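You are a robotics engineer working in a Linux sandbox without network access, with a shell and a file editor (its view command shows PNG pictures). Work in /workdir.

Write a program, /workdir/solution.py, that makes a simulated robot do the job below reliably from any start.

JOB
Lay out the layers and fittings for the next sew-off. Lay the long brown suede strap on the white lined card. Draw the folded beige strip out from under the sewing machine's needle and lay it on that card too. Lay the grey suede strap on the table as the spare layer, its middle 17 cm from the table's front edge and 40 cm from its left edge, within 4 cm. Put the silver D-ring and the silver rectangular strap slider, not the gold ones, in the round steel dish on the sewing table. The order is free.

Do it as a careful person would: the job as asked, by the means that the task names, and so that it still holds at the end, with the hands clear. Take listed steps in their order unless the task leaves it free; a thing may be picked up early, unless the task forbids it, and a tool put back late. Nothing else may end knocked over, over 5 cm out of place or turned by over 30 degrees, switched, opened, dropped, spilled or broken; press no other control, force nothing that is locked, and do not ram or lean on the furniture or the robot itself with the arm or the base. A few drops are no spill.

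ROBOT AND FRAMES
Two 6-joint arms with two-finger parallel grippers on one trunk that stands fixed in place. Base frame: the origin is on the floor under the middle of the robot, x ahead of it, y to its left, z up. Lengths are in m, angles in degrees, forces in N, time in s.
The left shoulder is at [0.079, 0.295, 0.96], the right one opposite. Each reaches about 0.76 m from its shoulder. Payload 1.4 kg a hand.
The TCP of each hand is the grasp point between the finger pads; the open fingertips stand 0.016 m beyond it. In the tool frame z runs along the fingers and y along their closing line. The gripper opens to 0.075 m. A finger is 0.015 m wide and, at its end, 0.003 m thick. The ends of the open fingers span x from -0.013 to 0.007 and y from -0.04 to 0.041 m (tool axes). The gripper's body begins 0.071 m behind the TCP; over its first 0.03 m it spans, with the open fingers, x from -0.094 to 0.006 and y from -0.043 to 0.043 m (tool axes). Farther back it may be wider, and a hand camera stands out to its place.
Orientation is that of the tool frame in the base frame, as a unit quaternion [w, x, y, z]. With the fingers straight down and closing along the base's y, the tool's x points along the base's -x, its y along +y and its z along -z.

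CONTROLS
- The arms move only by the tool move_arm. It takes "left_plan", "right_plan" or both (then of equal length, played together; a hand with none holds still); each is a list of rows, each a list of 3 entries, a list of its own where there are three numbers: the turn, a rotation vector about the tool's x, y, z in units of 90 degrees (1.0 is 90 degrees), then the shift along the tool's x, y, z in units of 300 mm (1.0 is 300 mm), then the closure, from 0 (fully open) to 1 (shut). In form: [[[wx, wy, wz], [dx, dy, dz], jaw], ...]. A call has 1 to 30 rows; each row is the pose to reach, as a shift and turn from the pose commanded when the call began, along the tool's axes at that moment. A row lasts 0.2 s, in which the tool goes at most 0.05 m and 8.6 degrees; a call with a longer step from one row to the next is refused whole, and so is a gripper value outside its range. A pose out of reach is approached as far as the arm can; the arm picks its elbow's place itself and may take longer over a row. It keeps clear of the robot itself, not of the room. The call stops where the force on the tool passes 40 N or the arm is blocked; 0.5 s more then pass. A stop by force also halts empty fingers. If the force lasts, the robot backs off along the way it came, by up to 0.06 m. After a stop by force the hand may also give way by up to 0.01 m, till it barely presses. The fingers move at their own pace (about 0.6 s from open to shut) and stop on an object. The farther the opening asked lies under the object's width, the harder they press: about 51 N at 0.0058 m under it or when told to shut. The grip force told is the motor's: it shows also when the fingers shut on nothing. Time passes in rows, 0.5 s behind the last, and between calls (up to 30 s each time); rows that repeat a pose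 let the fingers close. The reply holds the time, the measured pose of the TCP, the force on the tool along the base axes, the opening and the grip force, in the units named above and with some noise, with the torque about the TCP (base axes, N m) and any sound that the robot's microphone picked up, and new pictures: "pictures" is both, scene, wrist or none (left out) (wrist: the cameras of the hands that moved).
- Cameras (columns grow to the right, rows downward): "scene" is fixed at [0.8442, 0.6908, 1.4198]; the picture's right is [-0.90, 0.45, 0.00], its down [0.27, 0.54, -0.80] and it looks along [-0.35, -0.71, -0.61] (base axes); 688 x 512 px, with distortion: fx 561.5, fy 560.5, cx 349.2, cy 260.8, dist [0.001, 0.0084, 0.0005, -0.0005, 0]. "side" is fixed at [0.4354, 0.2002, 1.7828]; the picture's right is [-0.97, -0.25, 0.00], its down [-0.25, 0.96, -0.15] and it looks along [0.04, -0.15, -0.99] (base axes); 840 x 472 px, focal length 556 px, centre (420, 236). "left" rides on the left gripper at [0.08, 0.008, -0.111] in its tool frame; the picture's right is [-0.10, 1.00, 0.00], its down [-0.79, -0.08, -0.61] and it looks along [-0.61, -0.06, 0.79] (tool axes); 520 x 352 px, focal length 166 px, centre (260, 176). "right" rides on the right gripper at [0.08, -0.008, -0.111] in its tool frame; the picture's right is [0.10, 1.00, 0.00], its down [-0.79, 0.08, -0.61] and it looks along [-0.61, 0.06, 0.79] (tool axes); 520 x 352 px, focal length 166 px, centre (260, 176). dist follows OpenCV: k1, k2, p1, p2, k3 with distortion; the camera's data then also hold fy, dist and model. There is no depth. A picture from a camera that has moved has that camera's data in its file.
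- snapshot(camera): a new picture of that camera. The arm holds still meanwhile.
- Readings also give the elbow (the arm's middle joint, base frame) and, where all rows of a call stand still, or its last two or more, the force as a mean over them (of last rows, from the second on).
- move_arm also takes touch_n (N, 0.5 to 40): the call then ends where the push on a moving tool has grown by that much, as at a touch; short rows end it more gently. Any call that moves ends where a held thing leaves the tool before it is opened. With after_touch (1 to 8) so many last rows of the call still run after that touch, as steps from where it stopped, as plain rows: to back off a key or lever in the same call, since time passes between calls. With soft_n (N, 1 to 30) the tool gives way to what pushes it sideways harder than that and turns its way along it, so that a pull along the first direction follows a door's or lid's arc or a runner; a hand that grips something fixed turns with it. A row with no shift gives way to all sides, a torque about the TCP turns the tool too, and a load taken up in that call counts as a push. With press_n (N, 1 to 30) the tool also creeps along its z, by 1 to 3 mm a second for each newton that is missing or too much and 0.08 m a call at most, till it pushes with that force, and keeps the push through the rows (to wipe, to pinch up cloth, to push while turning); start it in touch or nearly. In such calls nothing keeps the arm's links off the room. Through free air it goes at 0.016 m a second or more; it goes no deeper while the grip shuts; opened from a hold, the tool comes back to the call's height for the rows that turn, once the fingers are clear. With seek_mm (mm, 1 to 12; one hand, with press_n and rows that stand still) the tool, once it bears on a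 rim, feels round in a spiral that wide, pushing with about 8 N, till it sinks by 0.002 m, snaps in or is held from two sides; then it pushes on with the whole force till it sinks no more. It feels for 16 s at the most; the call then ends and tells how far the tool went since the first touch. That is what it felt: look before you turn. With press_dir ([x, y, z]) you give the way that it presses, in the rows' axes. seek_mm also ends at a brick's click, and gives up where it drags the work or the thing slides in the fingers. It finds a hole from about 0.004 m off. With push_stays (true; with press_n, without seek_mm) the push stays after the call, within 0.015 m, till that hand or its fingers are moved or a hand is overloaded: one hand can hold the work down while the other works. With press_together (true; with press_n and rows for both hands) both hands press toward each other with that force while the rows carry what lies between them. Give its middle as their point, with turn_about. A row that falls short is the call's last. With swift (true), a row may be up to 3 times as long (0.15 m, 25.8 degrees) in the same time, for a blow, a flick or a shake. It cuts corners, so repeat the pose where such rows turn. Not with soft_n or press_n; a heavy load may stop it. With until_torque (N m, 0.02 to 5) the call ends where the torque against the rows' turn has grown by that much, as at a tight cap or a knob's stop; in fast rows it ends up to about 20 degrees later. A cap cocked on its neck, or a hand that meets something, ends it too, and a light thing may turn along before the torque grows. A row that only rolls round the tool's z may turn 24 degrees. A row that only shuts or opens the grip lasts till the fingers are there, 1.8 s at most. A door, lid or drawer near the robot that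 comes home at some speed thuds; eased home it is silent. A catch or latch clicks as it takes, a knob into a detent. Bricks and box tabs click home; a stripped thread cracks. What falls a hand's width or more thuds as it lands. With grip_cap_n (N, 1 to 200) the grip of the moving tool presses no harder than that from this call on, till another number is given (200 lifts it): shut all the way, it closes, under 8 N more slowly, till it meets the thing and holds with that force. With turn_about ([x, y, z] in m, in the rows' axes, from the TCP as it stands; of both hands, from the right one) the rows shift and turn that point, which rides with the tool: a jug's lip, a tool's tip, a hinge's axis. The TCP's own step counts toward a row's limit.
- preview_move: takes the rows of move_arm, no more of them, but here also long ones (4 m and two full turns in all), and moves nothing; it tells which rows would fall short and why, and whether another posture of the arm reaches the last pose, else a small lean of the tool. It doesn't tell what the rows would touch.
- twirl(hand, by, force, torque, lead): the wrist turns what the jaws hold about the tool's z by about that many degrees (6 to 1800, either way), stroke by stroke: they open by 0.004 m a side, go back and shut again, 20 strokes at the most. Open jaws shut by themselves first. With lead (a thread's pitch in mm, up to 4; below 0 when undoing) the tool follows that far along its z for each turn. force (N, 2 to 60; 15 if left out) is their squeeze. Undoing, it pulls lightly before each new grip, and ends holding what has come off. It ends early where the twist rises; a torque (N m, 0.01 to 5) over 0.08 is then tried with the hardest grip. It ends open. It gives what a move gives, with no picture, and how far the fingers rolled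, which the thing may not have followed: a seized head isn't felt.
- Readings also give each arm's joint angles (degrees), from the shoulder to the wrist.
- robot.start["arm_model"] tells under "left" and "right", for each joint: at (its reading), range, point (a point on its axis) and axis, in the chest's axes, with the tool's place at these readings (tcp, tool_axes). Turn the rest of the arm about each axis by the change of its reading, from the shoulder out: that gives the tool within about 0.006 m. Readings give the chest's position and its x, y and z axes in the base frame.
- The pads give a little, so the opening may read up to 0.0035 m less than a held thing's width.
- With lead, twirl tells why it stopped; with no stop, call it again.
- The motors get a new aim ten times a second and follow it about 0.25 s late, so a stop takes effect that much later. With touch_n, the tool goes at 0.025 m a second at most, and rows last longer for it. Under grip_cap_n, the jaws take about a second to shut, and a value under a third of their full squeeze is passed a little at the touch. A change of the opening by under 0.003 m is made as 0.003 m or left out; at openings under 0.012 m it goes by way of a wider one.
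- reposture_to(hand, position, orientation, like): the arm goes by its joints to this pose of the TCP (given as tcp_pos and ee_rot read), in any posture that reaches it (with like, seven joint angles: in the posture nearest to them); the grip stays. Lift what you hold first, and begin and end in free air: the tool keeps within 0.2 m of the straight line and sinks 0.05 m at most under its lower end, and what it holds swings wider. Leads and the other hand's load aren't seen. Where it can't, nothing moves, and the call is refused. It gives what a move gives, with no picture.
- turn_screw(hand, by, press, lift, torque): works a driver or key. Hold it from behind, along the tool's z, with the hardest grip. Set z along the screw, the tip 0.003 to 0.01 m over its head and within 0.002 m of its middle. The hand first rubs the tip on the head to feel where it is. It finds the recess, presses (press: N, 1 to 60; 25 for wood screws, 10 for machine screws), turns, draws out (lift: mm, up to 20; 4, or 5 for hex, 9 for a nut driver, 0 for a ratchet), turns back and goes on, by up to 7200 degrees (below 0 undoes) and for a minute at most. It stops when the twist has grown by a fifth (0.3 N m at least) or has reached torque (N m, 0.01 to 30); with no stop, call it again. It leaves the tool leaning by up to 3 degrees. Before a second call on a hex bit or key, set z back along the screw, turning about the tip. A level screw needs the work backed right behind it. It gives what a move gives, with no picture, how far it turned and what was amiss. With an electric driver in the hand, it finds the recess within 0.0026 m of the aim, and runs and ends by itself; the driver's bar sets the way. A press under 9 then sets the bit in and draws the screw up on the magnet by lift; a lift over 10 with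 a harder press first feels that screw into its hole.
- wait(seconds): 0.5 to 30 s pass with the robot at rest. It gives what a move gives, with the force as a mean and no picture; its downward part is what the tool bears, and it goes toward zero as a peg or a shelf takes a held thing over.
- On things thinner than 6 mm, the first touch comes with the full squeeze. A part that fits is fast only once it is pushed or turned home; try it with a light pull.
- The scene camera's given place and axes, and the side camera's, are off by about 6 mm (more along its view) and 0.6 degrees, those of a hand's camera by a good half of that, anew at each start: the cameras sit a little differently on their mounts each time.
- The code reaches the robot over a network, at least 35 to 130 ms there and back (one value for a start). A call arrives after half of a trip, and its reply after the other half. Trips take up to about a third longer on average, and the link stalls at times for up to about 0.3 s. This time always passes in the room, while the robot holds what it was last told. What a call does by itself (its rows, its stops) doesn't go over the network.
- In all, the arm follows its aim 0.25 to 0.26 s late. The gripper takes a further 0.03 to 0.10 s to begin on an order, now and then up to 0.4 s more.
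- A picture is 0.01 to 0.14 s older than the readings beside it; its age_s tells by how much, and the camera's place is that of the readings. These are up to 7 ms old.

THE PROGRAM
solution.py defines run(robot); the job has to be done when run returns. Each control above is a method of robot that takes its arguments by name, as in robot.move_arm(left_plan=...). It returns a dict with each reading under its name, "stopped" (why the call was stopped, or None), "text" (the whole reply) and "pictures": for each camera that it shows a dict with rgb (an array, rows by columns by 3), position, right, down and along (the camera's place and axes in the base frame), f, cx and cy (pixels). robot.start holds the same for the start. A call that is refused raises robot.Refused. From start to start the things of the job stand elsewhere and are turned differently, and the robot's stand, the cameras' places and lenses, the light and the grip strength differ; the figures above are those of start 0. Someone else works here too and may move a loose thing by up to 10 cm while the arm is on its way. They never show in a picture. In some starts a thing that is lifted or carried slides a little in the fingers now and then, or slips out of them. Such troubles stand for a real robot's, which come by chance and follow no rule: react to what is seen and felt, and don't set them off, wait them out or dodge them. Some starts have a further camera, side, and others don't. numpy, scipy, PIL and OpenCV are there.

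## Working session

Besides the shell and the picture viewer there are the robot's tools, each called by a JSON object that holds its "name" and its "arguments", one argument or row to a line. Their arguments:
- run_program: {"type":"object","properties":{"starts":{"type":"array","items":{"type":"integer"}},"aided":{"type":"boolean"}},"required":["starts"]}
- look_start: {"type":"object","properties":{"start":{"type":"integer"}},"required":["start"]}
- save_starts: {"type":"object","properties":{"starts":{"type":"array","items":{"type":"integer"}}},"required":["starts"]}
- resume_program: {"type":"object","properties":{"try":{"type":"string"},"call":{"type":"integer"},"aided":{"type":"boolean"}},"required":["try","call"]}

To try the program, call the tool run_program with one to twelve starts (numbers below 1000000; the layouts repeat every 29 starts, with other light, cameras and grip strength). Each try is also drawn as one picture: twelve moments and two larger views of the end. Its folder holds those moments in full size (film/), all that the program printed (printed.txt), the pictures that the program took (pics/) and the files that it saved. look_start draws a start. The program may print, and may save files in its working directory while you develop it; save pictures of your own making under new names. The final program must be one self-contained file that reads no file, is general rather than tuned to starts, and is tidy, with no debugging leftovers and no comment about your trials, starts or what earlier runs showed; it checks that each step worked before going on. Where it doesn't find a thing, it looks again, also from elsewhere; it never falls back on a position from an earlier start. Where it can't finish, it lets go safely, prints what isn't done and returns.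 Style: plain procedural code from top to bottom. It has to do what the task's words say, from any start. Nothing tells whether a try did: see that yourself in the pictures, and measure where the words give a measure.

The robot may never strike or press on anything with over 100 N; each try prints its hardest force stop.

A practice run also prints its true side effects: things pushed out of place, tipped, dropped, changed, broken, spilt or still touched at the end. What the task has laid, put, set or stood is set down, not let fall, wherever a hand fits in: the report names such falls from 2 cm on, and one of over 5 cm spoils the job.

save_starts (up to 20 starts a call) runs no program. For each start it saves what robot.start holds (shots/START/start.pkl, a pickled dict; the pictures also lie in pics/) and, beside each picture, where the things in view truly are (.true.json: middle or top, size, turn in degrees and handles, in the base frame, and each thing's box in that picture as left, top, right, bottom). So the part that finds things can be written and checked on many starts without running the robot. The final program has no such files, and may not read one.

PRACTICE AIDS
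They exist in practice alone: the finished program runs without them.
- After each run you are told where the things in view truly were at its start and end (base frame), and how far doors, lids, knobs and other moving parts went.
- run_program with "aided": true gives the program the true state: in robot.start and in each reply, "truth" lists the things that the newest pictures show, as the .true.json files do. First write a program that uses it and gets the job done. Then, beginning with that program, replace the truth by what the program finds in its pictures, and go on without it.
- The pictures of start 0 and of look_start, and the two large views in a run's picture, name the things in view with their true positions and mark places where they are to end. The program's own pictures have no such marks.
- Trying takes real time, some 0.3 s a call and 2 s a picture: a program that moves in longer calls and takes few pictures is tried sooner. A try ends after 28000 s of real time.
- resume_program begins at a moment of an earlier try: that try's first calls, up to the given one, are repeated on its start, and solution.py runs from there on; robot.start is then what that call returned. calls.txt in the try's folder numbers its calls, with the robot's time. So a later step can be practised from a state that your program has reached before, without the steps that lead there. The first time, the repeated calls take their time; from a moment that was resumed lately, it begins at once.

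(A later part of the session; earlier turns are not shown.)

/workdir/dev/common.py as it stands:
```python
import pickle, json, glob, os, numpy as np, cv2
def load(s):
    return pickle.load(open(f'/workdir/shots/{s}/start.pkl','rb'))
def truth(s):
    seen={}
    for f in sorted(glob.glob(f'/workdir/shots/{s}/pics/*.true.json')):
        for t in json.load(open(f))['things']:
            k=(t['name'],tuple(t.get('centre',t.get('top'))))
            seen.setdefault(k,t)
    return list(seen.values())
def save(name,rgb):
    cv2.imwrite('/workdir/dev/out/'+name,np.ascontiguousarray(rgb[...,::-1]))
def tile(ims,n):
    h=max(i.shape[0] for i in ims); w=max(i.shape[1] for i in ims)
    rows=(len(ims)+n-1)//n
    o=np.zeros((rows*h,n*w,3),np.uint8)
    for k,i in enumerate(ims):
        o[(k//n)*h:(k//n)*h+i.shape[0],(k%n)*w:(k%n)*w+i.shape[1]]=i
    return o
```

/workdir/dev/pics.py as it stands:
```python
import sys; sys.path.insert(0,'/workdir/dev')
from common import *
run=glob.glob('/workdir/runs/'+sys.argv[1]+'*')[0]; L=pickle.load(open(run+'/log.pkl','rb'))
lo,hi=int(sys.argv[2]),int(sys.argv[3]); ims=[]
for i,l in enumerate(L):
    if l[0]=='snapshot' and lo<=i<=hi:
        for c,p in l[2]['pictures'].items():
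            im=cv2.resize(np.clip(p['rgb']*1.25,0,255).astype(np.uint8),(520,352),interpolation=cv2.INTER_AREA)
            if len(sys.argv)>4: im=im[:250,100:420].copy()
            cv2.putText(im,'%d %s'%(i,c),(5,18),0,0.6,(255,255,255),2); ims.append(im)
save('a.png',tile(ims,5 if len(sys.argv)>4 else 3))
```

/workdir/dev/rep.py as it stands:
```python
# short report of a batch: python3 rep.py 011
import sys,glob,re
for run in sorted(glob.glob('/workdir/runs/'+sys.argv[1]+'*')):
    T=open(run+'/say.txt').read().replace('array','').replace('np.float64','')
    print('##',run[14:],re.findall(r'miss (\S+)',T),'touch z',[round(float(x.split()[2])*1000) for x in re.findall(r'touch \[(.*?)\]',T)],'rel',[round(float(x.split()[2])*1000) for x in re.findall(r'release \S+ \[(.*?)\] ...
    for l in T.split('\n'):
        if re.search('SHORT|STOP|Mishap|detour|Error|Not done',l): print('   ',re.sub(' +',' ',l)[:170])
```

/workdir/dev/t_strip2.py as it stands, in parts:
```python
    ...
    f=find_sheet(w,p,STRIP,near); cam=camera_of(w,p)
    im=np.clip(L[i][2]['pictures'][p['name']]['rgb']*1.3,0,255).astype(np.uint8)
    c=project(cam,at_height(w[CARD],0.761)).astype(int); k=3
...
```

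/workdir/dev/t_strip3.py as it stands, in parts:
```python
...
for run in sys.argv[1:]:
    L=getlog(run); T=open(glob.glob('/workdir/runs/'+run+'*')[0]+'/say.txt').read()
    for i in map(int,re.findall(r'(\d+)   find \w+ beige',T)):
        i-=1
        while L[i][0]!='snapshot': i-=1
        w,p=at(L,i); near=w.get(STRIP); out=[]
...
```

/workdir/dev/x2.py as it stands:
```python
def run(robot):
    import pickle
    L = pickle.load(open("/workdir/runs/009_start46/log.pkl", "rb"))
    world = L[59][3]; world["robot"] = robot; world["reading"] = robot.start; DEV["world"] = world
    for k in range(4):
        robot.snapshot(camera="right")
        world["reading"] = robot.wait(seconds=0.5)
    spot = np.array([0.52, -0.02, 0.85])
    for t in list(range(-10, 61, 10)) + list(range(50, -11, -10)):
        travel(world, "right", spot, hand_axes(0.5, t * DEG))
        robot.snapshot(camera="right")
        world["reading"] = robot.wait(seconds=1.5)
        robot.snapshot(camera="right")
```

{"name": "run_program", "arguments": {
  "starts": [65,75,62,71,60,64]
}}

```text
start 65: the program ran to its end; ended at 372 s after 218 calls; force stops 0; side effects: none; picture: runs/011_start65/film.png
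truly, at the start (base frame, m): suede strap middle [0.17, 0.467, 0.761], its own corners [[0.104, 0.425, 0.763], [0.138, 0.396, 0.761], [0.236, 0.509, 0.761], [0.201, 0.538, 0.763]], 100% lying open; job card middle [0.26, 0.304, 0.76], turned -73.0 degrees; folded suede strip middle [0.532, 0.462, 0.83], its own corners [[0.557, 0.514, 0.859], [0.584, 0.487, 0.859], [0.583, 0.485, 0.861], [0.556, 0.512, 0.861]], 45% lying open; suede strap middle [0.022, 0.587, 0.761], its own corners [[-0.049, 0.555, 0.763], [-0.02, 0.521, 0.761], [0.094, 0.618, 0.761], [0.065, 0.652, 0.763]], 100% lying open; sewing table front top [0.396, 0.184, 0.76], turned -45.0 degrees; D-ring middle [0.303, 0.142, 0.762], turned -114.0 degrees; fittings dish middle [0.468, 0.028, 0.781], turned 30.0 degrees; strap slider middle [0.398, 0.258, 0.762], turned -62.0 degrees; thread take-up lever middle [0.523, 0.443, 0.997], turned to 0.0 degrees (shut -25.0, open 60.0); foot pressure knob middle [0.535, 0.466, 1.054], turned to 90.0 degrees (shut 0.0, open 180.0); thread tension dial middle [0.529, 0.405, 0.926], turned to -0.0 degrees (shut 0.0, open 240.0); zigzag slider middle [0.566, 0.354, 1.001], slid to 0.0 (shut 0.0, open 0.036); needle bar middle [0.531, 0.458, 0.884], slid to -0.0 (shut -0.024, open 0.01); presser foot middle [0.535, 0.467, 0.863], slid to 0.0114 (shut 0.0, open 0.012); slide plate middle [0.498, 0.49, 0.821], slid to 0.0 (shut 0.0, open 0.05); doubled suede offcut middle [0.346, 0.557, 0.762], its own corners [[0.344, 0.624, 0.761], [0.384, 0.612, 0.761], [0.385, 0.604, 0.762], [0.345, 0.617, 0.762]], 55% lying open
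truly, at the end (base frame, m): suede strap middle [0.228, 0.287, 0.767], its own corners [[0.258, 0.359, 0.761], [0.214, 0.364, 0.761], [0.2, 0.216, 0.767], [0.243, 0.211, 0.771]], 99% lying open; job card middle [0.256, 0.292, 0.76], turned -76.0 degrees; folded suede strip middle [0.245, 0.299, 0.777], its own corners [[0.251, 0.241, 0.799], [0.221, 0.254, 0.815], [0.232, 0.249, 0.815], [0.262, 0.239, 0.795]], 45% lying open; suede strap middle [0.161, 0.471, 0.767], its own corners [[0.093, 0.433, 0.762], [0.126, 0.402, 0.761], [0.228, 0.51, 0.77], [0.196, 0.54, 0.77]], 97% lying open; sewing table front top [0.396, 0.184, 0.76], turned -45.0 degrees; D-ring middle [0.449, 0.045, 0.776], turned -119.0 degrees; fittings dish middle [0.468, 0.028, 0.781], turned 30.0 degrees; strap slider middle [0.484, 0.011, 0.776], turned -75.0 degrees; thread take-up lever middle [0.523, 0.443, 0.997], turned to 0.0 degrees (shut -25.0, open 60.0); foot pressure knob middle [0.535, 0.466, 1.054], turned to 90.0 degrees (shut 0.0, open 180.0); thread tension dial middle [0.529, 0.405, 0.926], turned to 0.0 degrees (shut 0.0, open 240.0); needle bar middle [0.531, 0.458, 0.884], slid to -0.0 (shut -0.024, open 0.01); doubled suede offcut middle [0.346, 0.557, 0.762], its own corners [[0.344, 0.624, 0.761], [0.384, 0.612, 0.761], [0.385, 0.604, 0.762], [0.345, 0.617, 0.762]], 55% lying open; slide plate middle [0.498, 0.49, 0.821], slid to 0.0 (shut 0.0, open 0.05); presser foot middle [0.535, 0.467, 0.863], slid to 0.0117 (shut 0.0, open 0.012); doubled suede offcut middle [0.282, 0.6, 0.762], its own corners [[0.301, 0.658, 0.761], [0.336, 0.63, 0.761], [0.329, 0.624, 0.762], [0.294, 0.652, 0.762]], 55% lying open
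truly, parts that move: thread take-up lever turns from -25 (shut) to 60 (open) degrees: 0 at the start, 0 to 0 on the way, 0 at the end; foot pressure knob turns from 0 (shut) to 180 (open) degrees: 90 at the start, 90 to 90 on the way, 90 at the end; thread tension dial turns from 0 (shut) to 240 (open) degrees: -0 at the start, -0 to -0 on the way, 0 at the end; zigzag slider slides from 0 (shut) to 36 (open) mm: 0 at the start, 0 to 0 on the way, 0 at the end; needle bar slides from -24 (shut) to 10 (open) mm: -0 at the start, -0 to -0 on the way, -0 at the end; presser foot slides from 0 (shut) to 12 (open) mm: 11.4 at the start, 11.4 to 11.7 on the way, 11.7 at the end; slide plate slides from 0 (shut) to 50 (open) mm: 0 at the start, 0 to 0 on the way, 0 at the end; presser foot thumb screw turns from 0 (shut) to 90 (open) degrees: 0 at the start, 0 to 0 on the way, 0 at the end
All is laid out.

start 75: the program ran to its end; ended at 795 s after 492 calls; force stops 0; side effects: suede loop on the floor; picture: runs/011_start75/film.png
truly, at the start (base frame, m): suede strap middle [0.55, 0.21, 0.761], its own corners [[0.474, 0.227, 0.763], [0.477, 0.182, 0.761], [0.626, 0.193, 0.761], [0.623, 0.238, 0.763]], 100% lying open; job card middle [0.596, 0.042, 0.76], turned -41.0 degrees; folded suede strip middle [0.802, -0.05, 0.83], its own corners [[0.857, -0.031, 0.859], [0.857, -0.069, 0.859], [0.855, -0.069, 0.861], [0.855, -0.032, 0.861]], 45% lying open; suede strap middle [0.531, 0.399, 0.761], its own corners [[0.458, 0.427, 0.763], [0.454, 0.382, 0.761], [0.603, 0.37, 0.761], [0.607, 0.415, 0.763]], 100% lying open; sewing table front top [0.51, -0.15, 0.76], turned -90.0 degrees; D-ring middle [0.43, 0.025, 0.762], turned -10.0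 degrees; fittings dish middle [0.599, -0.299, 0.781], turned -163.0 degrees; strap slider middle [0.611, -0.103, 0.762], turned 113.0 degrees
truly, at the end (base frame, m): suede strap middle [0.646, 0.069, 0.765], its own corners [[0.672, 0.142, 0.762], [0.628, 0.144, 0.761], [0.621, -0.005, 0.765], [0.666, -0.006, 0.769]], 100% lying open; job card middle [0.602, 0.044, 0.76], turned -43.0 degrees; folded suede strip middle [0.376, -0.115, 0.019], its own corners [[0.326, -0.078, 0.006], [0.315, -0.114, 0.003], [0.314, -0.122, 0.0], [0.322, -0.086, 0.0]], 50% lying open; suede strap middle [0.548, 0.214, 0.767], its own corners [[0.474, 0.235, 0.764], [0.475, 0.19, 0.761], [0.623, 0.193, 0.769], [0.622, 0.238, 0.768]], 100% lying open; sewing table front top [0.51, -0.15, 0.76], turned -90.0 degrees; D-ring middle [0.598, -0.277, 0.776], turned -15.0 degrees; fittings dish middle [0.599, -0.299, 0.781], turned -163.0 degrees; strap slider middle [0.6, -0.323, 0.776], turned 119.0 degrees
truly, parts that move: leather clip jaw turns from 0 (shut) to 28 (open) degrees: -0 at the start, -0 to -0 on the way, -0 at the end; slide plate slides from 0 (shut) to 50 (open) mm: 0 at the start, 0 to 0 on the way, 0 at the end; thread tension dial turns from 0 (shut) to 240 (open) degrees: -0 at the start, -0 to -0 on the way, 0 at the end; needle bar slides from -24 (shut) to 10 (open) mm: -0 at the start, -0 to -0 on the way, -0 at the end; presser foot thumb screw turns from 0 (shut) to 90 (open) degrees: 0 at the start, 0 to 0 on the way, 0 at the end; presser foot slides from 0 (shut) to 12 (open) mm: 11.4 at the start, 11.4 to 11.7 on the way, 11.7 at the end; zigzag slider slides from 0 (shut) to 36 (open) mm: 0 at the start, 0 to 0 on the way, 0 at the end; stitch length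 dial turns from 0 (shut) to 250 (open) degrees: 200 at the start, 200 to 200 on the way, 200 at the end
Mishap: no hand can get at the brown strap.
Mishap: no hand can get at the brown strap.
Mishap: no hand can get at the brown strap.
Mishap: no hand can get at the brown strap.
Mishap: no hand can get at the brown strap.
Mishap: the beige strip can't be found.
Mishap: the fingers missed the beige strip.
Mishap: the fingers missed the beige strip.
Mishap: the fingers missed the beige strip.
Mishap: the fingers missed the beige strip.
Not done: brown strap, beige strip.

start 62: the program ran to its end; ended at 401 s after 263 calls; force stops 0; side effects: none; picture: runs/011_start62/film.png
truly, at the start (base frame, m): suede strap middle [0.55, 0.26, 0.761], its own corners [[0.474, 0.277, 0.763], [0.477, 0.232, 0.761], [0.626, 0.243, 0.761], [0.623, 0.288, 0.763]], 100% lying open; job card middle [0.605, 0.054, 0.76], turned 111.0 degrees; folded suede strip middle [0.802, 0.001, 0.83], its own corners [[0.857, 0.019, 0.859], [0.857, -0.018, 0.859], [0.855, -0.019, 0.861], [0.855, 0.019, 0.861]], 45% lying open; suede strap middle [0.53, 0.449, 0.761], its own corners [[0.458, 0.477, 0.763], [0.454, 0.432, 0.761], [0.603, 0.421, 0.761], [0.607, 0.465, 0.763]], 100% lying open; sewing table front top [0.51, -0.1, 0.76], turned -90.0 degrees; D-ring middle [0.395, -0.188, 0.762], turned -82.0 degrees; fittings dish middle [0.582, -0.149, 0.781], turned -3.0 degrees; strap slider middle [0.51, -0.043, 0.762], turned 164.0 degrees
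truly, at the end (base frame, m): suede strap middle [0.618, 0.059, 0.767], its own corners [[0.615, 0.136, 0.766], [0.573, 0.122, 0.763], [0.623, -0.019, 0.763], [0.665, -0.003, 0.767]], 100% lying open; job card middle [0.607, 0.054, 0.76], turned 110.0 degrees; folded suede strip middle [0.802, 0.001, 0.83], its own corners [[0.857, 0.019, 0.859], [0.857, -0.018, 0.859], [0.855, -0.019, 0.861], [0.855, 0.019, 0.861]], 45% lying open; suede strap middle [0.549, 0.262, 0.764], its own corners [[0.474, 0.283, 0.765], [0.475, 0.238, 0.764], [0.624, 0.241, 0.765], [0.623, 0.286, 0.764]], 100% lying open; sewing table front top [0.51, -0.1, 0.76], turned -90.0 degrees; D-ring middle [0.58, -0.125, 0.776], turned -87.0 degrees; fittings dish middle [0.582, -0.149, 0.781], turned -3.0 degrees; strap slider middle [0.577, -0.169, 0.776], turned 164.0 degrees
truly, parts that move: slide plate slides from 0 (shut) to 50 (open) mm: 0 at the start, 0 to 0 on the way, 0 at the end; leather clip jaw turns from 0 (shut) to 28 (open) degrees: -0 at the start, -0 to -0 on the way, -0 at the end; thread tension dial turns from 0 (shut) to 240 (open) degrees: -0 at the start, -0 to -0 on the way, -0 at the end; needle bar slides from -24 (shut) to 10 (open) mm: -0 at the start, -0 to -0 on the way, -0 at the end; presser foot thumb screw turns from 0 (shut) to 90 (open) degrees: 0 at the start, 0 to 0 on the way, 0 at the end; presser foot slides from 0 (shut) to 12 (open) mm: 11.4 at the start, 11.4 to 11.4 on the way, 11.4 at the end; zigzag slider slides from 0 (shut) to 36 (open) mm: 0 at the start, 0 to 0 on the way, 0 at the end; thread take-up lever turns from -25 (shut) to 60 (open) degrees: 0 at the start, 0 to 0 on the way, 0 at the end
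Mishap: no hand can get at the beige strip.
Mishap: no hand can get at the beige strip.
Mishap: no hand can get at the beige strip.
Mishap: no hand can get at the beige strip.
Mishap: no hand can get at the beige strip.
Mishap: no hand can get at the beige strip.
Not done: beige strip.

start 71: the program ran to its end; ended at 418 s after 272 calls; force stops 0; side effects: none; picture: runs/011_start71/film.png
truly, at the start (base frame, m): suede strap middle [0.55, 0.26, 0.761], its own corners [[0.474, 0.277, 0.763], [0.477, 0.232, 0.761], [0.626, 0.243, 0.761], [0.623, 0.288, 0.763]], 100% lying open; job card middle [0.569, 0.062, 0.76], turned -8.0 degrees; folded suede strip middle [0.802, 0.0, 0.83], its own corners [[0.857, 0.019, 0.859], [0.857, -0.019, 0.859], [0.855, -0.019, 0.861], [0.855, 0.018, 0.861]], 45% lying open; suede strap middle [0.531, 0.449, 0.761], its own corners [[0.458, 0.477, 0.763], [0.454, 0.432, 0.761], [0.603, 0.42, 0.761], [0.607, 0.465, 0.763]], 100% lying open; sewing table front top [0.51, -0.1, 0.76], turned -90.0 degrees; D-ring middle [0.42, -0.085, 0.762], turned 177.0 degrees; fittings dish middle [0.499, -0.272, 0.781], turned -22.0 degrees; strap slider middle [0.517, -0.136, 0.762], turned -158.0 degrees; zigzag slider middle [0.751, -0.1, 1.001], slid to 0.0 (shut 0.0, open 0.036)
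truly, at the end (base frame, m): suede strap middle [0.571, 0.075, 0.767], its own corners [[0.501, 0.108, 0.764], [0.495, 0.064, 0.761], [0.643, 0.044, 0.765], [0.647, 0.089, 0.77]], 100% lying open; job card middle [0.57, 0.061, 0.76], turned -8.0 degrees; folded suede strip middle [0.802, 0.0, 0.83], its own corners [[0.857, 0.019, 0.859], [0.857, -0.019, 0.859], [0.855, -0.019, 0.861], [0.855, 0.018, 0.861]], 45% lying open; suede strap middle [0.542, 0.264, 0.764], its own corners [[0.468, 0.286, 0.762], [0.468, 0.241, 0.761], [0.617, 0.242, 0.767], [0.617, 0.287, 0.767]], 100% lying open; sewing table front top [0.51, -0.1, 0.76], turned -90.0 degrees; D-ring middle [0.496, -0.249, 0.776], turned 150.0 degrees; fittings dish middle [0.499, -0.272, 0.781], turned -22.0 degrees; strap slider middle [0.5, -0.292, 0.776], turned -150.0 degrees
truly, parts that move: zigzag slider slides from 0 (shut) to 36 (open) mm: 0 at the start, 0 to 0 on the way, 0 at the end; slide plate slides from 0 (shut) to 50 (open) mm: 0 at the start, 0 to 0 on the way, 0 at the end; leather clip jaw turns from 0 (shut) to 28 (open) degrees: -0 at the start, -0 to -0 on the way, -0 at the end; thread tension dial turns from 0 (shut) to 240 (open) degrees: -0 at the start, -0 to -0 on the way, -0 at the end; needle bar slides from -24 (shut) to 10 (open) mm: -0 at the start, -0 to -0 on the way, -0 at the end; presser foot thumb screw turns from 0 (shut) to 90 (open) degrees: 0 at the start, 0 to 0 on the way, 0 at the end; presser foot slides from 0 (shut) to 12 (open) mm: 11.4 at the start, 11.4 to 11.4 on the way, 11.4 at the end; thread take-up lever turns from -25 (shut) to 60 (open) degrees: 0 at the start, 0 to 0 on the way, 0 at the end
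Mishap: no hand can get at the beige strip.
Mishap: no hand can get at the beige strip.
Mishap: no hand can get at the beige strip.
Mishap: no hand can get at the beige strip.
Mishap: no hand can get at the beige strip.
Mishap: no hand can get at the beige strip.
Not done: beige strip.

start 60: the program ran to its end; ended at 507 s after 331 calls; force stops 0; side effects: job card was pushed out of place; picture: runs/011_start60/film.png
truly, at the start (base frame, m): suede strap middle [0.55, 0.21, 0.761], its own corners [[0.474, 0.227, 0.763], [0.477, 0.182, 0.761], [0.626, 0.193, 0.761], [0.623, 0.238, 0.763]], 100% lying open; job card middle [0.621, 0.034, 0.76], turned -164.0 degrees; folded suede strip middle [0.802, -0.05, 0.83], its own corners [[0.857, -0.031, 0.859], [0.857, -0.069, 0.859], [0.855, -0.069, 0.861], [0.855, -0.032, 0.861]], 45% lying open; suede strap middle [0.531, 0.399, 0.761], its own corners [[0.458, 0.427, 0.763], [0.454, 0.382, 0.761], [0.603, 0.37, 0.761], [0.607, 0.415, 0.763]], 100% lying open; sewing table front top [0.51, -0.15, 0.76], turned -90.0 degrees; D-ring middle [0.41, -0.103, 0.762], turned -141.0 degrees; fittings dish middle [0.506, -0.243, 0.781], turned -89.0 degrees; strap slider middle [0.486, 0.089, 0.762], turned 118.0 degrees; zigzag slider middle [0.751, -0.15, 1.001], slid to 0.0 (shut 0.0, open 0.036)
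truly, at the end (base frame, m): suede strap middle [0.632, 0.091, 0.768], its own corners [[0.565, 0.129, 0.766], [0.555, 0.096, 0.763], [0.698, 0.051, 0.761], [0.709, 0.094, 0.763]], 90% lying open; job card middle [0.634, 0.08, 0.76], turned 160.0 degrees; folded suede strip middle [0.616, 0.077, 0.777], its own corners [[0.668, 0.068, 0.813], [0.662, 0.037, 0.793], [0.657, 0.029, 0.793], [0.666, 0.06, 0.812]], 45% lying open; suede strap middle [0.548, 0.214, 0.764], its own corners [[0.474, 0.237, 0.764], [0.473, 0.192, 0.763], [0.623, 0.191, 0.765], [0.623, 0.236, 0.764]], 100% lying open; sewing table front top [0.51, -0.15, 0.76], turned -90.0 degrees; D-ring middle [0.504, -0.218, 0.776], turned -134.0 degrees; fittings dish middle [0.506, -0.243, 0.781], turned -89.0 degrees; strap slider middle [0.499, -0.258, 0.776], turned 46.0 degrees
truly, parts that move: zigzag slider slides from 0 (shut) to 36 (open) mm: 0 at the start, 0 to 0 on the way, 0 at the end; leather clip jaw turns from 0 (shut) to 28 (open) degrees: -0 at the start, -0 to -0 on the way, -0 at the end; slide plate slides from 0 (shut) to 50 (open) mm: 0 at the start, 0 to 0 on the way, 0 at the end; thread tension dial turns from 0 (shut) to 240 (open) degrees: -0 at the start, -0 to -0 on the way, 0 at the end; needle bar slides from -24 (shut) to 10 (open) mm: -0 at the start, -0 to -0 on the way, -0 at the end; presser foot thumb screw turns from 0 (shut) to 90 (open) degrees: 0 at the start, 0 to 0 on the way, 0 at the end; presser foot slides from 0 (shut) to 12 (open) mm: 11.4 at the start, 11.4 to 11.7 on the way, 11.7 at the end; stitch length dial turns from 0 (shut) to 250 (open) degrees: 200 at the start, 200 to 200 on the way, 200 at the end
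Mishap: the fingers missed the strap slider.
All is laid out.

start 64: the program ran to its end; ended at 1049 s after 684 calls; force stops 0; side effects: none; picture: runs/011_start64/film.png
truly, at the start (base frame, m): suede strap middle [0.5, 0.21, 0.761], its own corners [[0.424, 0.227, 0.763], [0.427, 0.182, 0.761], [0.576, 0.193, 0.761], [0.573, 0.238, 0.763]], 100% lying open; job card middle [0.519, 0.113, 0.76], turned 152.0 degrees; folded suede strip middle [0.752, -0.049, 0.83], its own corners [[0.807, -0.031, 0.859], [0.807, -0.068, 0.859], [0.805, -0.069, 0.861], [0.805, -0.031, 0.861]], 45% lying open; suede strap middle [0.48, 0.399, 0.761], its own corners [[0.408, 0.427, 0.763], [0.404, 0.382, 0.761], [0.553, 0.371, 0.761], [0.557, 0.415, 0.763]], 100% lying open; sewing table front top [0.46, -0.15, 0.76], turned -90.0 degrees; D-ring middle [0.366, 0.043, 0.762], turned 4.0 degrees; fittings dish middle [0.412, -0.192, 0.781], turned 70.0 degrees; strap slider middle [0.508, 0.003, 0.762], turned -147.0 degrees; zigzag slider middle [0.701, -0.15, 1.001], slid to 0.0 (shut 0.0, open 0.036)
truly, at the end (base frame, m): suede strap middle [0.538, -0.278, 0.774], its own corners [[0.614, -0.279, 0.761], [0.606, -0.311, 0.787], [0.465, -0.27, 0.793], [0.473, -0.239, 0.768]], 75% lying open; job card middle [0.629, 0.06, 0.76], turned 142.0 degrees; folded suede strip middle [0.453, -0.275, 0.768], its own corners [[0.394, -0.294, 0.792], [0.392, -0.257, 0.789], [0.393, -0.256, 0.791], [0.394, -0.293, 0.796]], 47% lying open; suede strap middle [0.491, 0.218, 0.766], its own corners [[0.42, 0.249, 0.762], [0.415, 0.204, 0.761], [0.563, 0.188, 0.769], [0.568, 0.232, 0.769]], 100% lying open; sewing table front top [0.46, -0.15, 0.76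], turned -90.0 degrees; D-ring middle [0.413, -0.186, 0.776], turned -21.0 degrees; fittings dish middle [0.418, -0.189, 0.781], turned 61.0 degrees; strap slider middle [0.413, -0.217, 0.778], turned -168.0 degrees; stitch length dial middle [0.702, -0.272, 0.972], turned to 200.0 degrees (shut 0.0, open 250.0)
truly, parts that move: zigzag slider slides from 0 (shut) to 36 (open) mm: 0 at the start, 0 to 0 on the way, 0 at the end; stitch length dial turns from 0 (shut) to 250 (open) degrees: 200 at the start, 200 to 200 on the way, 200 at the end; leather clip jaw turns from 0 (shut) to 28 (open) degrees: -0 at the start, -0 to -0 on the way, -0 at the end; slide plate slides from 0 (shut) to 50 (open) mm: 0 at the start, 0 to 0 on the way, 0 at the end; thread tension dial turns from 0 (shut) to 240 (open) degrees: -0 at the start, -0 to -0 on the way, 0 at the end; needle bar slides from -24 (shut) to 10 (open) mm: -0 at the start, -0 to -0 on the way, -0 at the end; presser foot slides from 0 (shut) to 12 (open) mm: 11.4 at the start, 11.4 to 11.7 on the way, 11.7 at the end; thread take-up lever turns from -25 (shut) to 60 (open) degrees: 0 at the start, 0 to 0.1 on the way, 0.1 at the end
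solution.py:373: RuntimeWarning: Mean of empty slice.
  spill = own[(distance > 0.008) & (distance < 0.02)].mean()
  ret = ret.dtype.type(ret / rcount)
solution.py:377: RuntimeWarning: Mean of empty slice.
  score /= max(view["seen"][distance < 0].mean(), 0.6)
solution.py:378: RuntimeWarning: Mean of empty slice.
  return {"place": place, "score": float(min(score - spill, 0.25 + 5 * own[distance < 0].mean()))}
Mishap: the beige strip slipped out of the fingers.
Mishap: the beige strip can't be found.
Mishap: the fingers missed the beige strip.
Mishap: the fingers missed the beige strip.
Mishap: the fingers missed the beige strip.
Mishap: the fingers missed the beige strip.
Not done: brown strap, beige strip.
```

```bash
cd /workdir; python3 dev/rep.py 011 | cut -c1-220; sed 's/array//g' runs/011_start62/say.txt | grep -n "strip end\|pinch beige" | head -8 | cut -c1-400
```

```text
## 011_start60 ['0.43'] touch z [4, 4, 6, 8, 5, 8, 6, 5, 6, 4, -1, 8, 7] rel [8, 6, 14, 12, 4, 18] gap [30.0, 0.0, 34.8, 2.7, 6.6, 1.2, 5.1]
    88 PRINT Mishap: the fingers missed the strap slider.
## 011_start62 ['0.41'] touch z [1, 2, 2, 1, 3, 6, 2, 4] rel [5, 3, 14, 11] gap [30.3, 29.8, 4.8, 4.8]
    177 PRINT Mishap: no hand can get at the beige strip.
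    187 PRINT Mishap: no hand can get at the beige strip.
    197 PRINT Mishap: no hand can get at the beige strip.
    207 PRINT Mishap: no hand can get at the beige strip.
    217 PRINT Mishap: no hand can get at the beige strip.
    227 PRINT Mishap: no hand can get at the beige strip.
    264 PRINT Not done: beige strip.
## 011_start64 ['0.44'] touch z [-3, -3, -5, -2, 4, 5, 4, 4, -7, -2, 8, 7, 9, 8, -5, -4, -4, 12, -4, 7, -9, -14, 1, -10] rel [-1, 1, 14, 11, 5, 21, 14, 2, 19] gap [23.9, 35.2, 2.8, 4.2, 2.8, 1.6, 6.4, 2.7, 2.7, 1.6, 0.0,
    511 PRINT Mishap: the beige strip slipped out of the fingers.
    550 PRINT Mishap: the beige strip can't be found.
    577 PRINT Mishap: the fingers missed the beige strip.
    601 PRINT Mishap: the fingers missed the beige strip.
    622 PRINT Mishap: the fingers missed the beige strip.
    644 PRINT Mishap: the fingers missed the beige strip.
    685 PRINT Not done: brown strap, beige strip.
## 011_start65 ['0.31'] touch z [2, 1, 0, 2, 5, 2, 9, 4, 2, -6] rel [3, 7, 7, 9, -3] gap [24.0, 29.7, 4.3, 3.0, 3.7]
    121 detour [0. 0. 0.09]
    139 detour [0. 0. 0.045]
## 011_start71 ['0.41'] touch z [2, 1, 1, 0, 2, 4, 3, 3] rel [3, 3, 9, 11] gap [23.9, 29.9, 3.5, 5.1]
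    186 PRINT Mishap: no hand can get at the beige strip.
    196 PRINT Mishap: no hand can get at the beige strip.
    206 PRINT Mishap: no hand can get at the beige strip.
    216 PRINT Mishap: no hand can get at the beige strip.
    226 PRINT Mishap: no hand can get at the beige strip.
    236 PRINT Mishap: no hand can get at the beige strip.
    273 PRINT Not done: beige strip.
## 011_start75 ['0.36'] touch z [3, 1, 2, 3, 5, 7, 5, 6, 1, -2, -14, -19, -11, -3] rel [4, 5, 18, 15, 0] gap [23.9, 34.7, 6.2, 3.2, 2.1, 0.0, 0.0, 0.0, 0.0]
    241 PRINT Mishap: no hand can get at the brown strap.
    249 PRINT Mishap: no hand can get at the brown strap.
    256 PRINT Mishap: no hand can get at the brown strap.
    263 PRINT Mishap: no hand can get at the brown strap.
    270 PRINT Mishap: no hand can get at the brown strap.
    315 PRINT Mishap: the beige strip can't be found.
    369 PRINT Mishap: the fingers missed the beige strip.
    390 PRINT Mishap: the fingers missed the beige strip.
    445 PRINT Mishap: the fingers missed the beige strip.
    465 PRINT Mishap: the fingers missed the beige strip.
    493 PRINT Not done: brown strap, beige strip.
2:36 strip end [0.7318 0.0003 0.0021] 0.7466814335147945 [ 0.362 -0.664] {'card': ([0.598, 0.051, 1.931]), 'brown strap': ([0.543, 0.258, 0.078]), 'grey strap': ([ 0.522,  0.448, -0.087]), 'D-ring': ([ 0.39 , -0.191,  4.4  ]), 'strap slider': ([ 0.505, -0.045,  2.882]), 'dish': ([ 0.573, -0.15 , -0.05 ])}
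54:177 strip end (([ 0.7358, -0.0027,  0.0021]), np.float64(0.7255432816268583), ([ 0.366, -0.667]))
55:177 pinch beige strip left cost inf tilt 54 offset -0.045 -0.6960685292935631
59:187 strip end (([0.7398, 0.0003, 0.0021]), np.float64(0.6884368120092998), ([ 0.37 , -0.664]))
60:187 pinch beige strip left cost inf tilt 54 offset -0.045 -0.6960685292935631
64:197 strip end (([0.7388, 0.0023, 0.0021]), np.float64(0.6773977617013531), ([ 0.369, -0.662]))
65:197 pinch beige strip left cost inf tilt 54 offset -0.045 -0.6960685292935631
69:207 strip end (([0.7388, 0.0033, 0.0021]), np.float64(0.681433813352992), ([ 0.369, -0.661]))
```

```bash
cd /workdir; sed 's/array//g; s/np.float64//g' runs/011_start75/say.txt | cut -c1-170 | sed -n 1,125p
```

```text
36 miss 0.36
36 strip end [ 0.7354 -0.0445 -0.0009] 0.6976009317616 [ 0.362 -0.664] {'card': ([0.594, 0.047, 2.429]), 'brown strap': ([0.548, 0.216, 0.073]), 'grey strap': ([0.352, 0.
36 ===== D-ring
36 pinch D-ring right cost 0.1 tilt 14 offset 0.000 None
39   find right D-ring (([0.426, 0.033, 6.099]), 0.97)
39 pinch D-ring right cost 0.1 tilt 14 offset 0.000 None
47 touch [0.0005 0.0002 0.0034] 2
48 gap 0.0239 53.9 [ 0.0007 -0.0001  0.0034]
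50   find side dish (([ 0.594, -0.296, -0.053]), 0.95)
50 lay cost 0.0 tilt 14 heading 345
53   find right dish (([ 0.594, -0.296, -0.053]), 0.62)
64 touch [0.0004 0.     0.001 ] 1
65 release 0.0239 [-0.0006  0.001   0.004 ]
71   find right dish (([ 0.594, -0.296, -0.053]), 0.7)
71   in dish D-ring (([ 0.595, -0.273,  6.02 ]), 0.79)
71 ===== strap slider
71 pinch strap slider right cost 0.2 tilt 25 offset -0.000 None
74   find right strap slider (([ 0.606, -0.096,  1.989]), 0.76)
74 pinch strap slider right cost 0.2 tilt 25 offset -0.000 None
81 touch [0.0006 0.001  0.0024] 2
82 gap 0.0347 53.8 [0.0017 0.0043 0.003 ]
84   find side dish (([ 0.594, -0.296, -0.053]), 0.94)
84 lay cost 0.0 tilt 25 heading 29
88   find right dish (([ 0.594, -0.296, -0.053]), 0.56)
102 touch [0.003  0.0001 0.0026] 2
103 release 0.0347 [ 0.004  -0.0009  0.0052]
109   find right dish (([ 0.594, -0.296, -0.053]), 0.8)
109   in dish strap slider (([ 0.596, -0.318,  2.093]), 0.74)
109 ===== brown strap
109 pinch brown strap left cost 0.2 tilt 25 offset 0.000 None
113   find left brown strap (([0.55 , 0.214, 0.078]), 0.94)
113 pinch brown strap left cost 0.2 tilt 25 offset 0.000 None
121 touch [-0.0023  0.0008  0.0053] 2
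122 gap 0.0062 15.9 [ 0.0179 -0.0038  0.0068]
124   find side card (([0.594, 0.047, 2.429]), 0.92)
124 lay cost 0.1 tilt 25 heading 319
127   find left card (([0.594, 0.047, 2.429]), 0.48)
135 touch [ 0.003  -0.0014  0.0074] 2
136 release 0.0041 [ 0.0052 -0.0023  0.0177]
142   find left brown strap (([0.616, 0.055, 2.434]), 0.94)
142   find left card (([0.594, 0.047, 2.429]), 0.68)
142 ===== grey strap
142 pinch grey strap left cost 6.7 tilt 5 offset 0.000 None
145   find left grey strap (([0.54 , 0.461, 1.465]), 0.07)
148   find left grey strap (([0.209, 0.248, 0.261]), 0.0)
151   find left grey strap (([ 0.532,  0.409, -0.079]), 0.45)
151 pinch grey strap left cost 0.0 tilt 5 offset 0.000 None
154   find left grey strap (([ 0.528,  0.405, -0.079]), 0.94)
154 pinch grey strap left cost 0.0 tilt 5 offset 0.000 None
163 touch [-0.0001 -0.0005  0.0047] 2
164 gap 0.0032 42.6 [ 0.005  -0.002   0.0058]
165 lay cost 0.0 tilt 5 heading 0
174 touch [ 0.0008 -0.0007  0.0057] 2
177 release 0.003 [ 0.0024 -0.0014  0.0147]
183   find left grey strap (([0.55 , 0.218, 0.025]), 0.89)
183 ===== beige strip
189 strip end (([ 0.7444, -0.0466, -0.0009]), (0.7430669516797196), ([ 0.371, -0.666]))
189 pinch beige strip right cost 4.9 tilt 68 offset -0.045 0.17361354863676887
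206 touch [0.001  0.0005 0.0006] 1
207 gap 0.0021 35.2 [0.0079 0.001  0.0128]
211   find side card (([0.594, 0.047, 2.429]), 0.6)
211 lay cost 3.1 tilt 45 heading 334
214   find right card (([0.594, 0.047, 2.429]), 0.46)
223 touch [ 0.0009  0.0014 -0.0025] 0
224 release 0.0016 [0.0014 0.0019 0.0005]
230   find right beige strip (([0.601, 0.064, 2.251]), 0.46)
230   find right card (([0.594, 0.047, 2.429]), 0.68)
230 ===== final
233   find right beige strip (([0.63 , 0.112, 0.994]), 0.54)
233   find right brown strap (([0.646, 0.075, 1.518]), 0.69)
233   find right card (([0.594, 0.047, 2.429]), 0.82)
237   find left grey strap (([0.548, 0.216, 0.025]), 0.86)
241   find right dish (([ 0.594, -0.296, -0.053]), 0.76)
241   in dish D-ring (([ 0.595, -0.271,  6.02 ]), 0.79)
241   find right dish (([ 0.594, -0.296, -0.053]), 0.76)
241   in dish strap slider (([ 0.595, -0.317,  2.041]), 0.73)
241 ===== brown strap
241 pinch brown strap left cost inf tilt -25 offset -0.040 None
241 PRINT Mishap: no hand can get at the brown strap.
245   find right brown strap (([0.644, 0.075, 1.57 ]), 0.95)
245   find right card (([0.594, 0.047, 2.429]), 0.82)
245 ===== brown strap
245 pinch brown strap left cost 6.7 tilt 45 offset -0.040 None
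249   find left brown strap (([0.65 , 0.063, 1.544]), 0.86)
249 pinch brown strap left cost inf tilt -25 offset -0.040 None
249 PRINT Mishap: no hand can get at the brown strap.
253   find left brown strap (([0.652, 0.067, 1.596]), 0.95)
253   find left card (([0.604, 0.043, 2.408]), 0.85)
253 ===== brown strap
253 pinch brown strap left cost 7.6 tilt 45 offset -0.040 None
256   find left brown strap (([0.652, 0.065, 1.544]), 0.86)
256 pinch brown strap left cost inf tilt -25 offset -0.040 None
256 PRINT Mishap: no hand can get at the brown strap.
260   find left brown strap (([0.65 , 0.067, 1.596]), 0.95)
260   find left card (([0.604, 0.043, 2.408]), 0.84)
260 ===== brown strap
260 pinch brown strap left cost 7.4 tilt 45 offset -0.040 None
263   find left brown strap (([0.652, 0.065, 1.544]), 0.86)
263 pinch brown strap left cost inf tilt -25 offset -0.040 None
263 PRINT Mishap: no hand can get at the brown strap.
267   find left brown strap (([0.65 , 0.067, 1.596]), 0.95)
267   find left card (([0.604, 0.043, 2.408]), 0.85)
267 ===== brown strap
267 pinch brown strap left cost 7.4 tilt 45 offset -0.040 None
270   find left brown strap (([0.652, 0.053, 1.57 ]), 0.88)
270 pinch brown strap left cost inf tilt -25 offset -0.040 None
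270 PRINT Mishap: no hand can get at the brown strap.
274   find left brown strap (([0.652, 0.071, 1.596]), 0.95)
274   find left card (([0.604, 0.043, 2.408]), 0.85)
274 ===== beige strip
274 pinch beige strip left cost 5.7 tilt 45 offset 0.000 None
277   find left beige strip (([0.676, 0.191, 2.748]), 0.24)
280   find left beige strip (([0.633, 0.074, 1.622]), 0.05)
283   find left beige strip (([0.632, 0.079, 1.57 ]), 0.01)
286   find left beige strip (([0.636, 0.066, 1.622]), 0.13)
289   find left beige strip (([ 0.644,  0.134, -0.001]), 0.1)
293   find right beige strip (([0.632, 0.071, 1.57 ]), 0.08)
297   find left beige strip (([0.675, 0.163, 0.182]), 0.2)
301   find right beige strip (([0.633, 0.008, 1.57 ]), 0.06)
305   find left beige strip (([ 0.578,  0.618, -0.001]), 0.0)
309   find right beige strip (([ 0.591, -0.356,  1.125]), 0.03)
312   find right beige strip (([ 0.662, -0.696,  1.099]), 0.03)
315   find right beige strip (([ 0.666, -0.522,  1.491]), 0.04)
315 PRINT Mishap: the beige strip can't be found.
319   find right card (([0.604, 0.043, 2.408]), 0.79)
```

```bash
cd /workdir; python3 dev/pics.py 011_start75 186 260
```

```text
(no output)
```

View /workdir/dev/out/a.png

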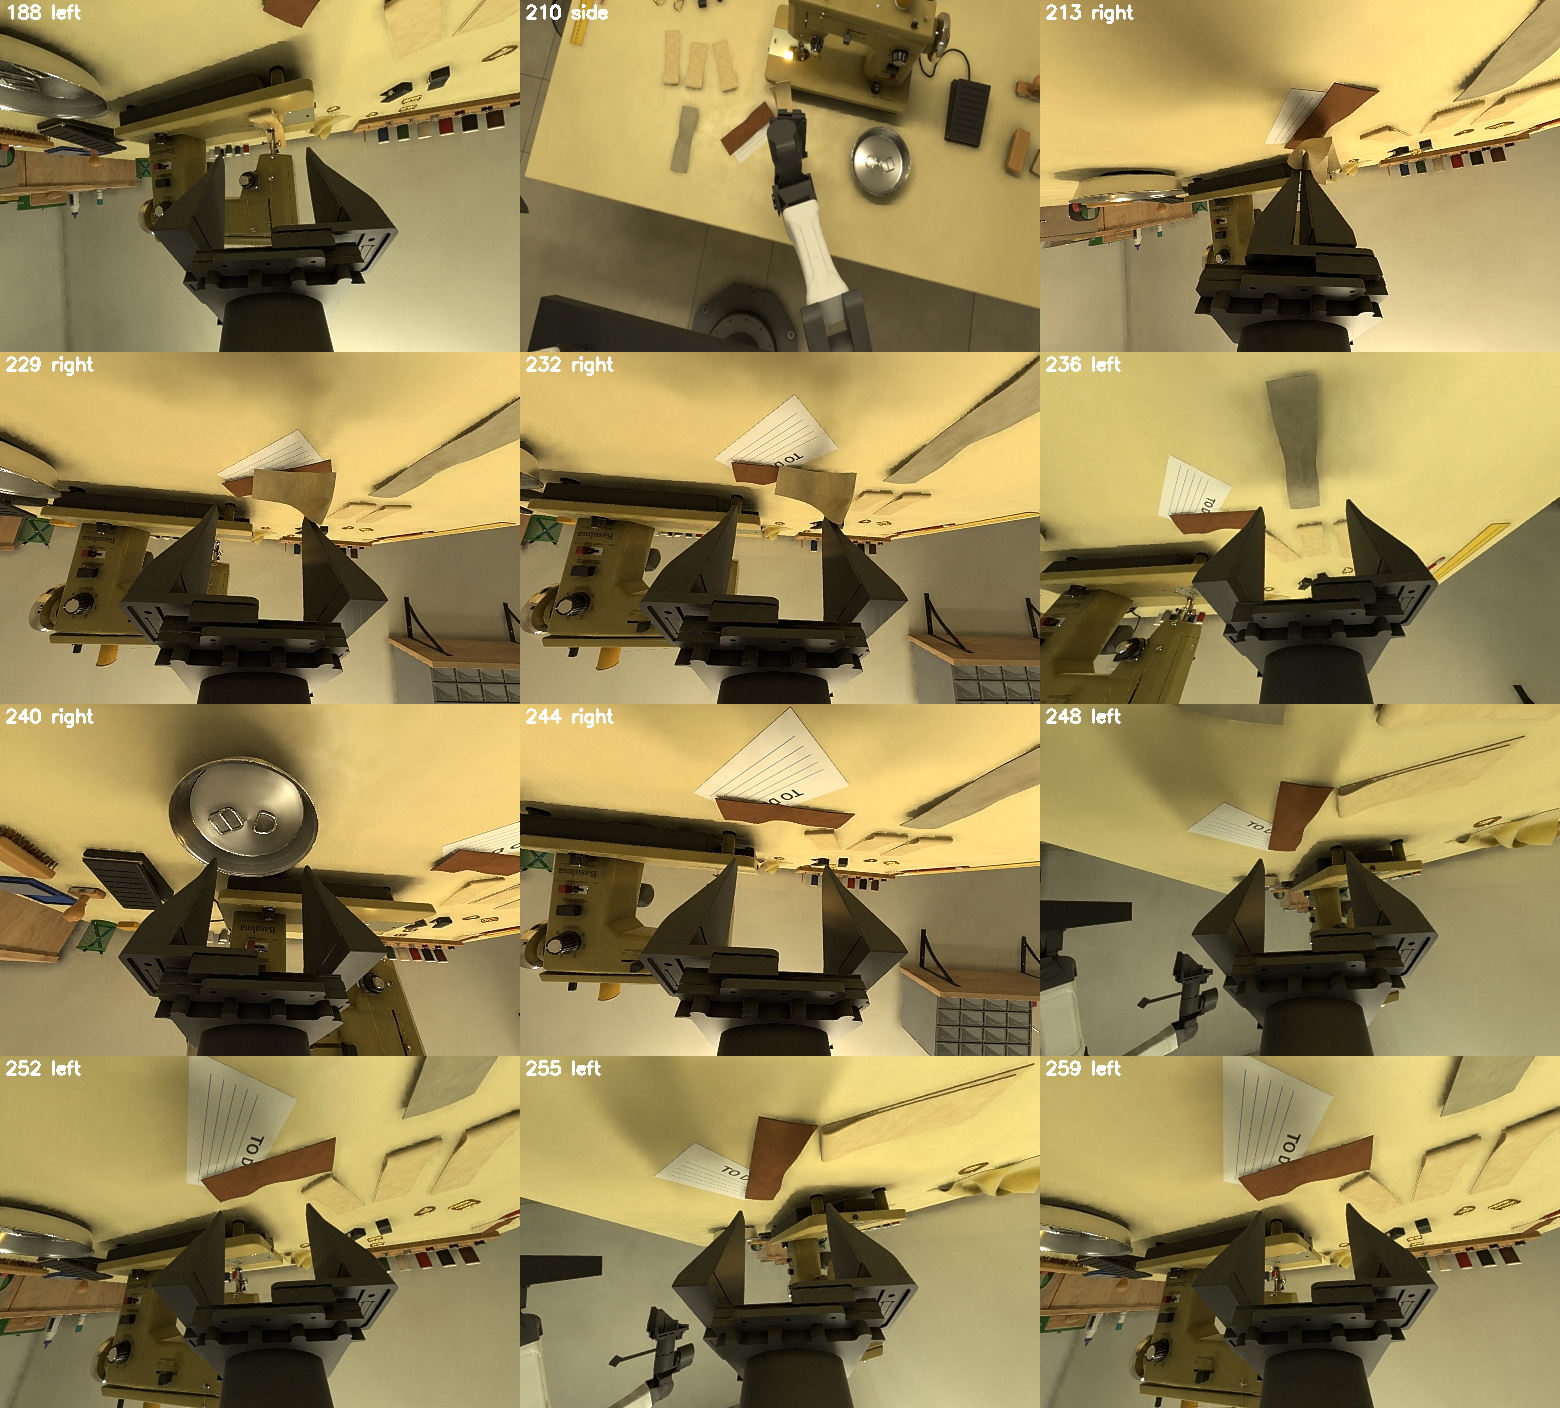

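```bash
cd /workdir/dev; cat > zz.py <<'EOF'
# zz.py RUN:idx ... [crop x0,y0,x1,y1]  zoomed crops of hand pictures
import sys; sys.path.insert(0,'/workdir/dev')
from common import *
ims=[]; box=(180,90,340,210); k=3; cache={}; cols=3
for a in sys.argv[1:]:
    if a.startswith('box='): box=tuple(map(int,a[4:].split(','))); continue
    if a.startswith('k='): k=float(a[2:]); continue
    if a.startswith('cols='): cols=int(a[5:]); continue
    run,idx=a.split(':')
    if run not in cache: cache[run]=pickle.load(open(glob.glob('/workdir/runs/'+run+'*')[0]+'/log.pkl','rb'))
    L=cache[run]
    for i in map(int,idx.split(',')):
        while L[i][0]!='snapshot': i+=1
        (c,p),=L[i][2]['pictures'].items()
        im=np.clip(p['rgb'][box[1]:box[3],box[0]:box[2]]*1.35,0,255).astype(np.uint8)
        im=cv2.resize(im,None,fx=k,fy=k,interpolation=cv2.INTER_CUBIC)
        cv2.putText(im,'%s %d %s'%(run[-2:],i,c),(5,18),0,0.6,(255,255,255),2); ims.append(im)
save('a.png',tile(ims,cols))
EOF
grep -h "find [lr].* card" ../runs/009_start3{3,5,6,9}/say.txt ../runs/011_start6{0,5}/say.txt | cut -c1-30 | tr '\n' ';'; python3 zz.py box=190,100,350,210 011_start75:213,229,232
```

```text
111   find left card (array([0;126   find left card (array([0;180   find right card (array([;183   find right card (array([;198   find right card (array([;200   find right card (array([;106   find left card (array([0;121   find left card (array([0;183   find right card (array([;200   find right card (array([;202   find right card (array([;116   find left card (array([0;147   find left card (array([0;160   find left card (array([0;207   find left card (array([0;227   find left card (array([0;229   find left card (array([0;109   find left card (array([0;123   find left card (array([0;176   find right card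 (array([;191   find right card (array([;193   find right card (array([;145   find left card (array([0;160   find left card (array([0;222   find right card (array([;240   find right card (array([;243   find right card (array([;274   find left card (array([0;278   find left card (array([0;312   find left card (array([0;324   find left card (array([0;125   find left card (array([0;139   find left card (array([0;192   find left card (array([0;209   find left card (array([0;212   find left card (array([0;
```

View /workdir/dev/out/a.png

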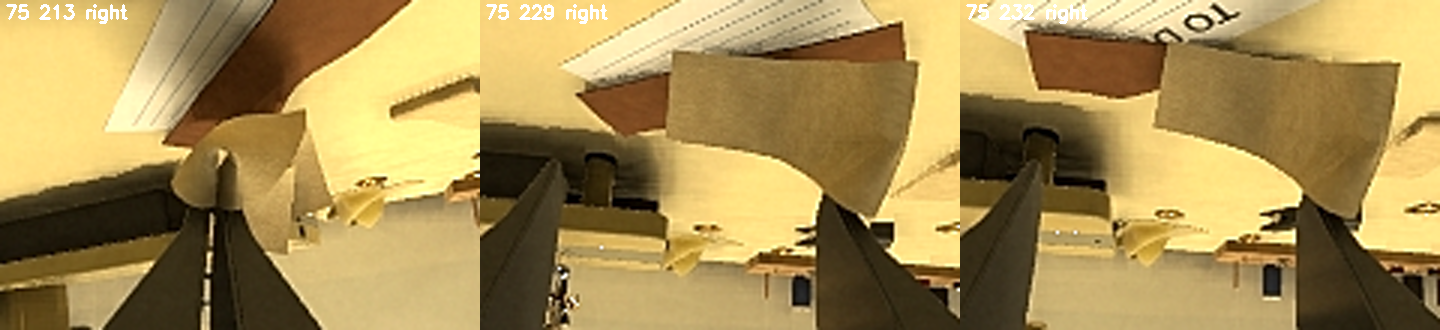

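```bash
cd /workdir/dev; python3 zz.py box=200,100,330,200 cols=4 009_start33:179,182 009_start35:182 009_start36:206 009_start39:175 011_start60:311 011_start65:191 011_start75:213; for r in ../runs/009_start{33,35,36,39,46} ../runs/011_start{60,64,65,75}; do echo $r; sed 's/array//g; s/np.float64//g' $r/say.txt | grep -A3 "^[0-9]* strip end ((" | grep -v find | head -4 | cut -c1-150; done
```

```text
../runs/009_start33
158 strip end (([0.7361, 0.0058, 0.0018]), (0.6817944614957162), ([ 0.362, -0.661]))
158 pinch beige strip right cost 5.5 tilt 68 offset -0.045 0.17636598030082817
173 touch [0.0009 0.0007 0.0038] 2
174 gap 0.0032 26.9 [0.0056 0.0016 0.0163]
../runs/009_start35
152 strip end (([ 0.6906, -0.0503, -0.0002]), (0.2827669236391155), ([ 0.363, -0.668]))
156 strip end (([ 0.5887,  0.2538, -0.0002]), (0.25938746933031687), ([ 0.261, -0.364]))
160 strip end (([ 0.5896,  0.1228, -0.0002]), (0.2518606440440743), ([ 0.262, -0.495]))
165 strip end (([ 0.6866, -0.0503, -0.0002]), (0.48753511432284213), ([ 0.359, -0.668]))
../runs/009_start36
192 strip end (([0.4797, 0.4226, 0.7864]), (0.759161613877314), ([ 0.36 , -0.671]))
192 pinch beige strip left cost 2.6 tilt 64 offset -0.045 0.7863725237554219
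199 touch [0.0056 0.0009 0.0018] 1
200 gap 0.0017 53.3 [0.0121 0.0049 0.0124]
../runs/009_start39
158 strip end (([ 0.6872, -0.0943,  0.0033]), (0.6672005514492372), ([ 0.359, -0.664]))
158 pinch beige strip right cost 1.4 tilt 62 offset -0.045 -0.08396744761552188
169 touch [ 0.0027  0.0004 -0.0022] 1
170 gap 0.0018 55.0 [0.009  0.0019 0.0107]
../runs/009_start46
283 strip end (([ 0.7384, -0.0511, -0.004 ]), (0.690144838822092), ([ 0.364, -0.659]))
283 pinch beige strip right cost 4.3 tilt 66 offset -0.045 0.08324823540468183
293 touch [ 0.0018 -0.0002 -0.0006] 1
294 gap 0.0028 18.5 [0.0091 0.0002 0.0124]
../runs/011_start60
197 strip end (([ 0.7429, -0.0522,  0.0054]), (0.6546884607325637), ([ 0.367, -0.665]))
197 pinch beige strip right cost 2.9 tilt 68 offset -0.045 0.1799619152778554
214 touch [0.0019 0.001  0.0044] 2
215 gap 0.0012 59.7 [ 0.009  -0.0002  0.0154]
../runs/011_start64
192 strip end (([ 0.6974, -0.054 , -0.0058]), (0.5676853444721699), ([ 0.372, -0.67 ]))
192 pinch beige strip right cost 2.2 tilt 62 offset -0.045 -0.09309810963993065
203 touch [ 0.0011  0.0024 -0.0074] 1
204 gap 0.0028 9.1 [0.0081 0.0046 0.0044]
../runs/011_start65
175 strip end (([0.4806, 0.4186, 0.7944]), (0.7367439215864302), ([ 0.359, -0.671]))
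175 pinch beige strip left cost 2.5 tilt 64 offset -0.045 0.7943783889364107
183 touch [0.0025 0.002  0.0016] 1
184 gap 0.0037 7.4 [0.009  0.005  0.0118]
../runs/011_start75
189 strip end (([ 0.7444, -0.0466, -0.0009]), (0.7430669516797196), ([ 0.371, -0.666]))
189 pinch beige strip right cost 4.9 tilt 68 offset -0.045 0.17361354863676887
206 touch [0.001  0.0005 0.0006] 1
207 gap 0.0021 35.2 [0.0079 0.001  0.0128]
```

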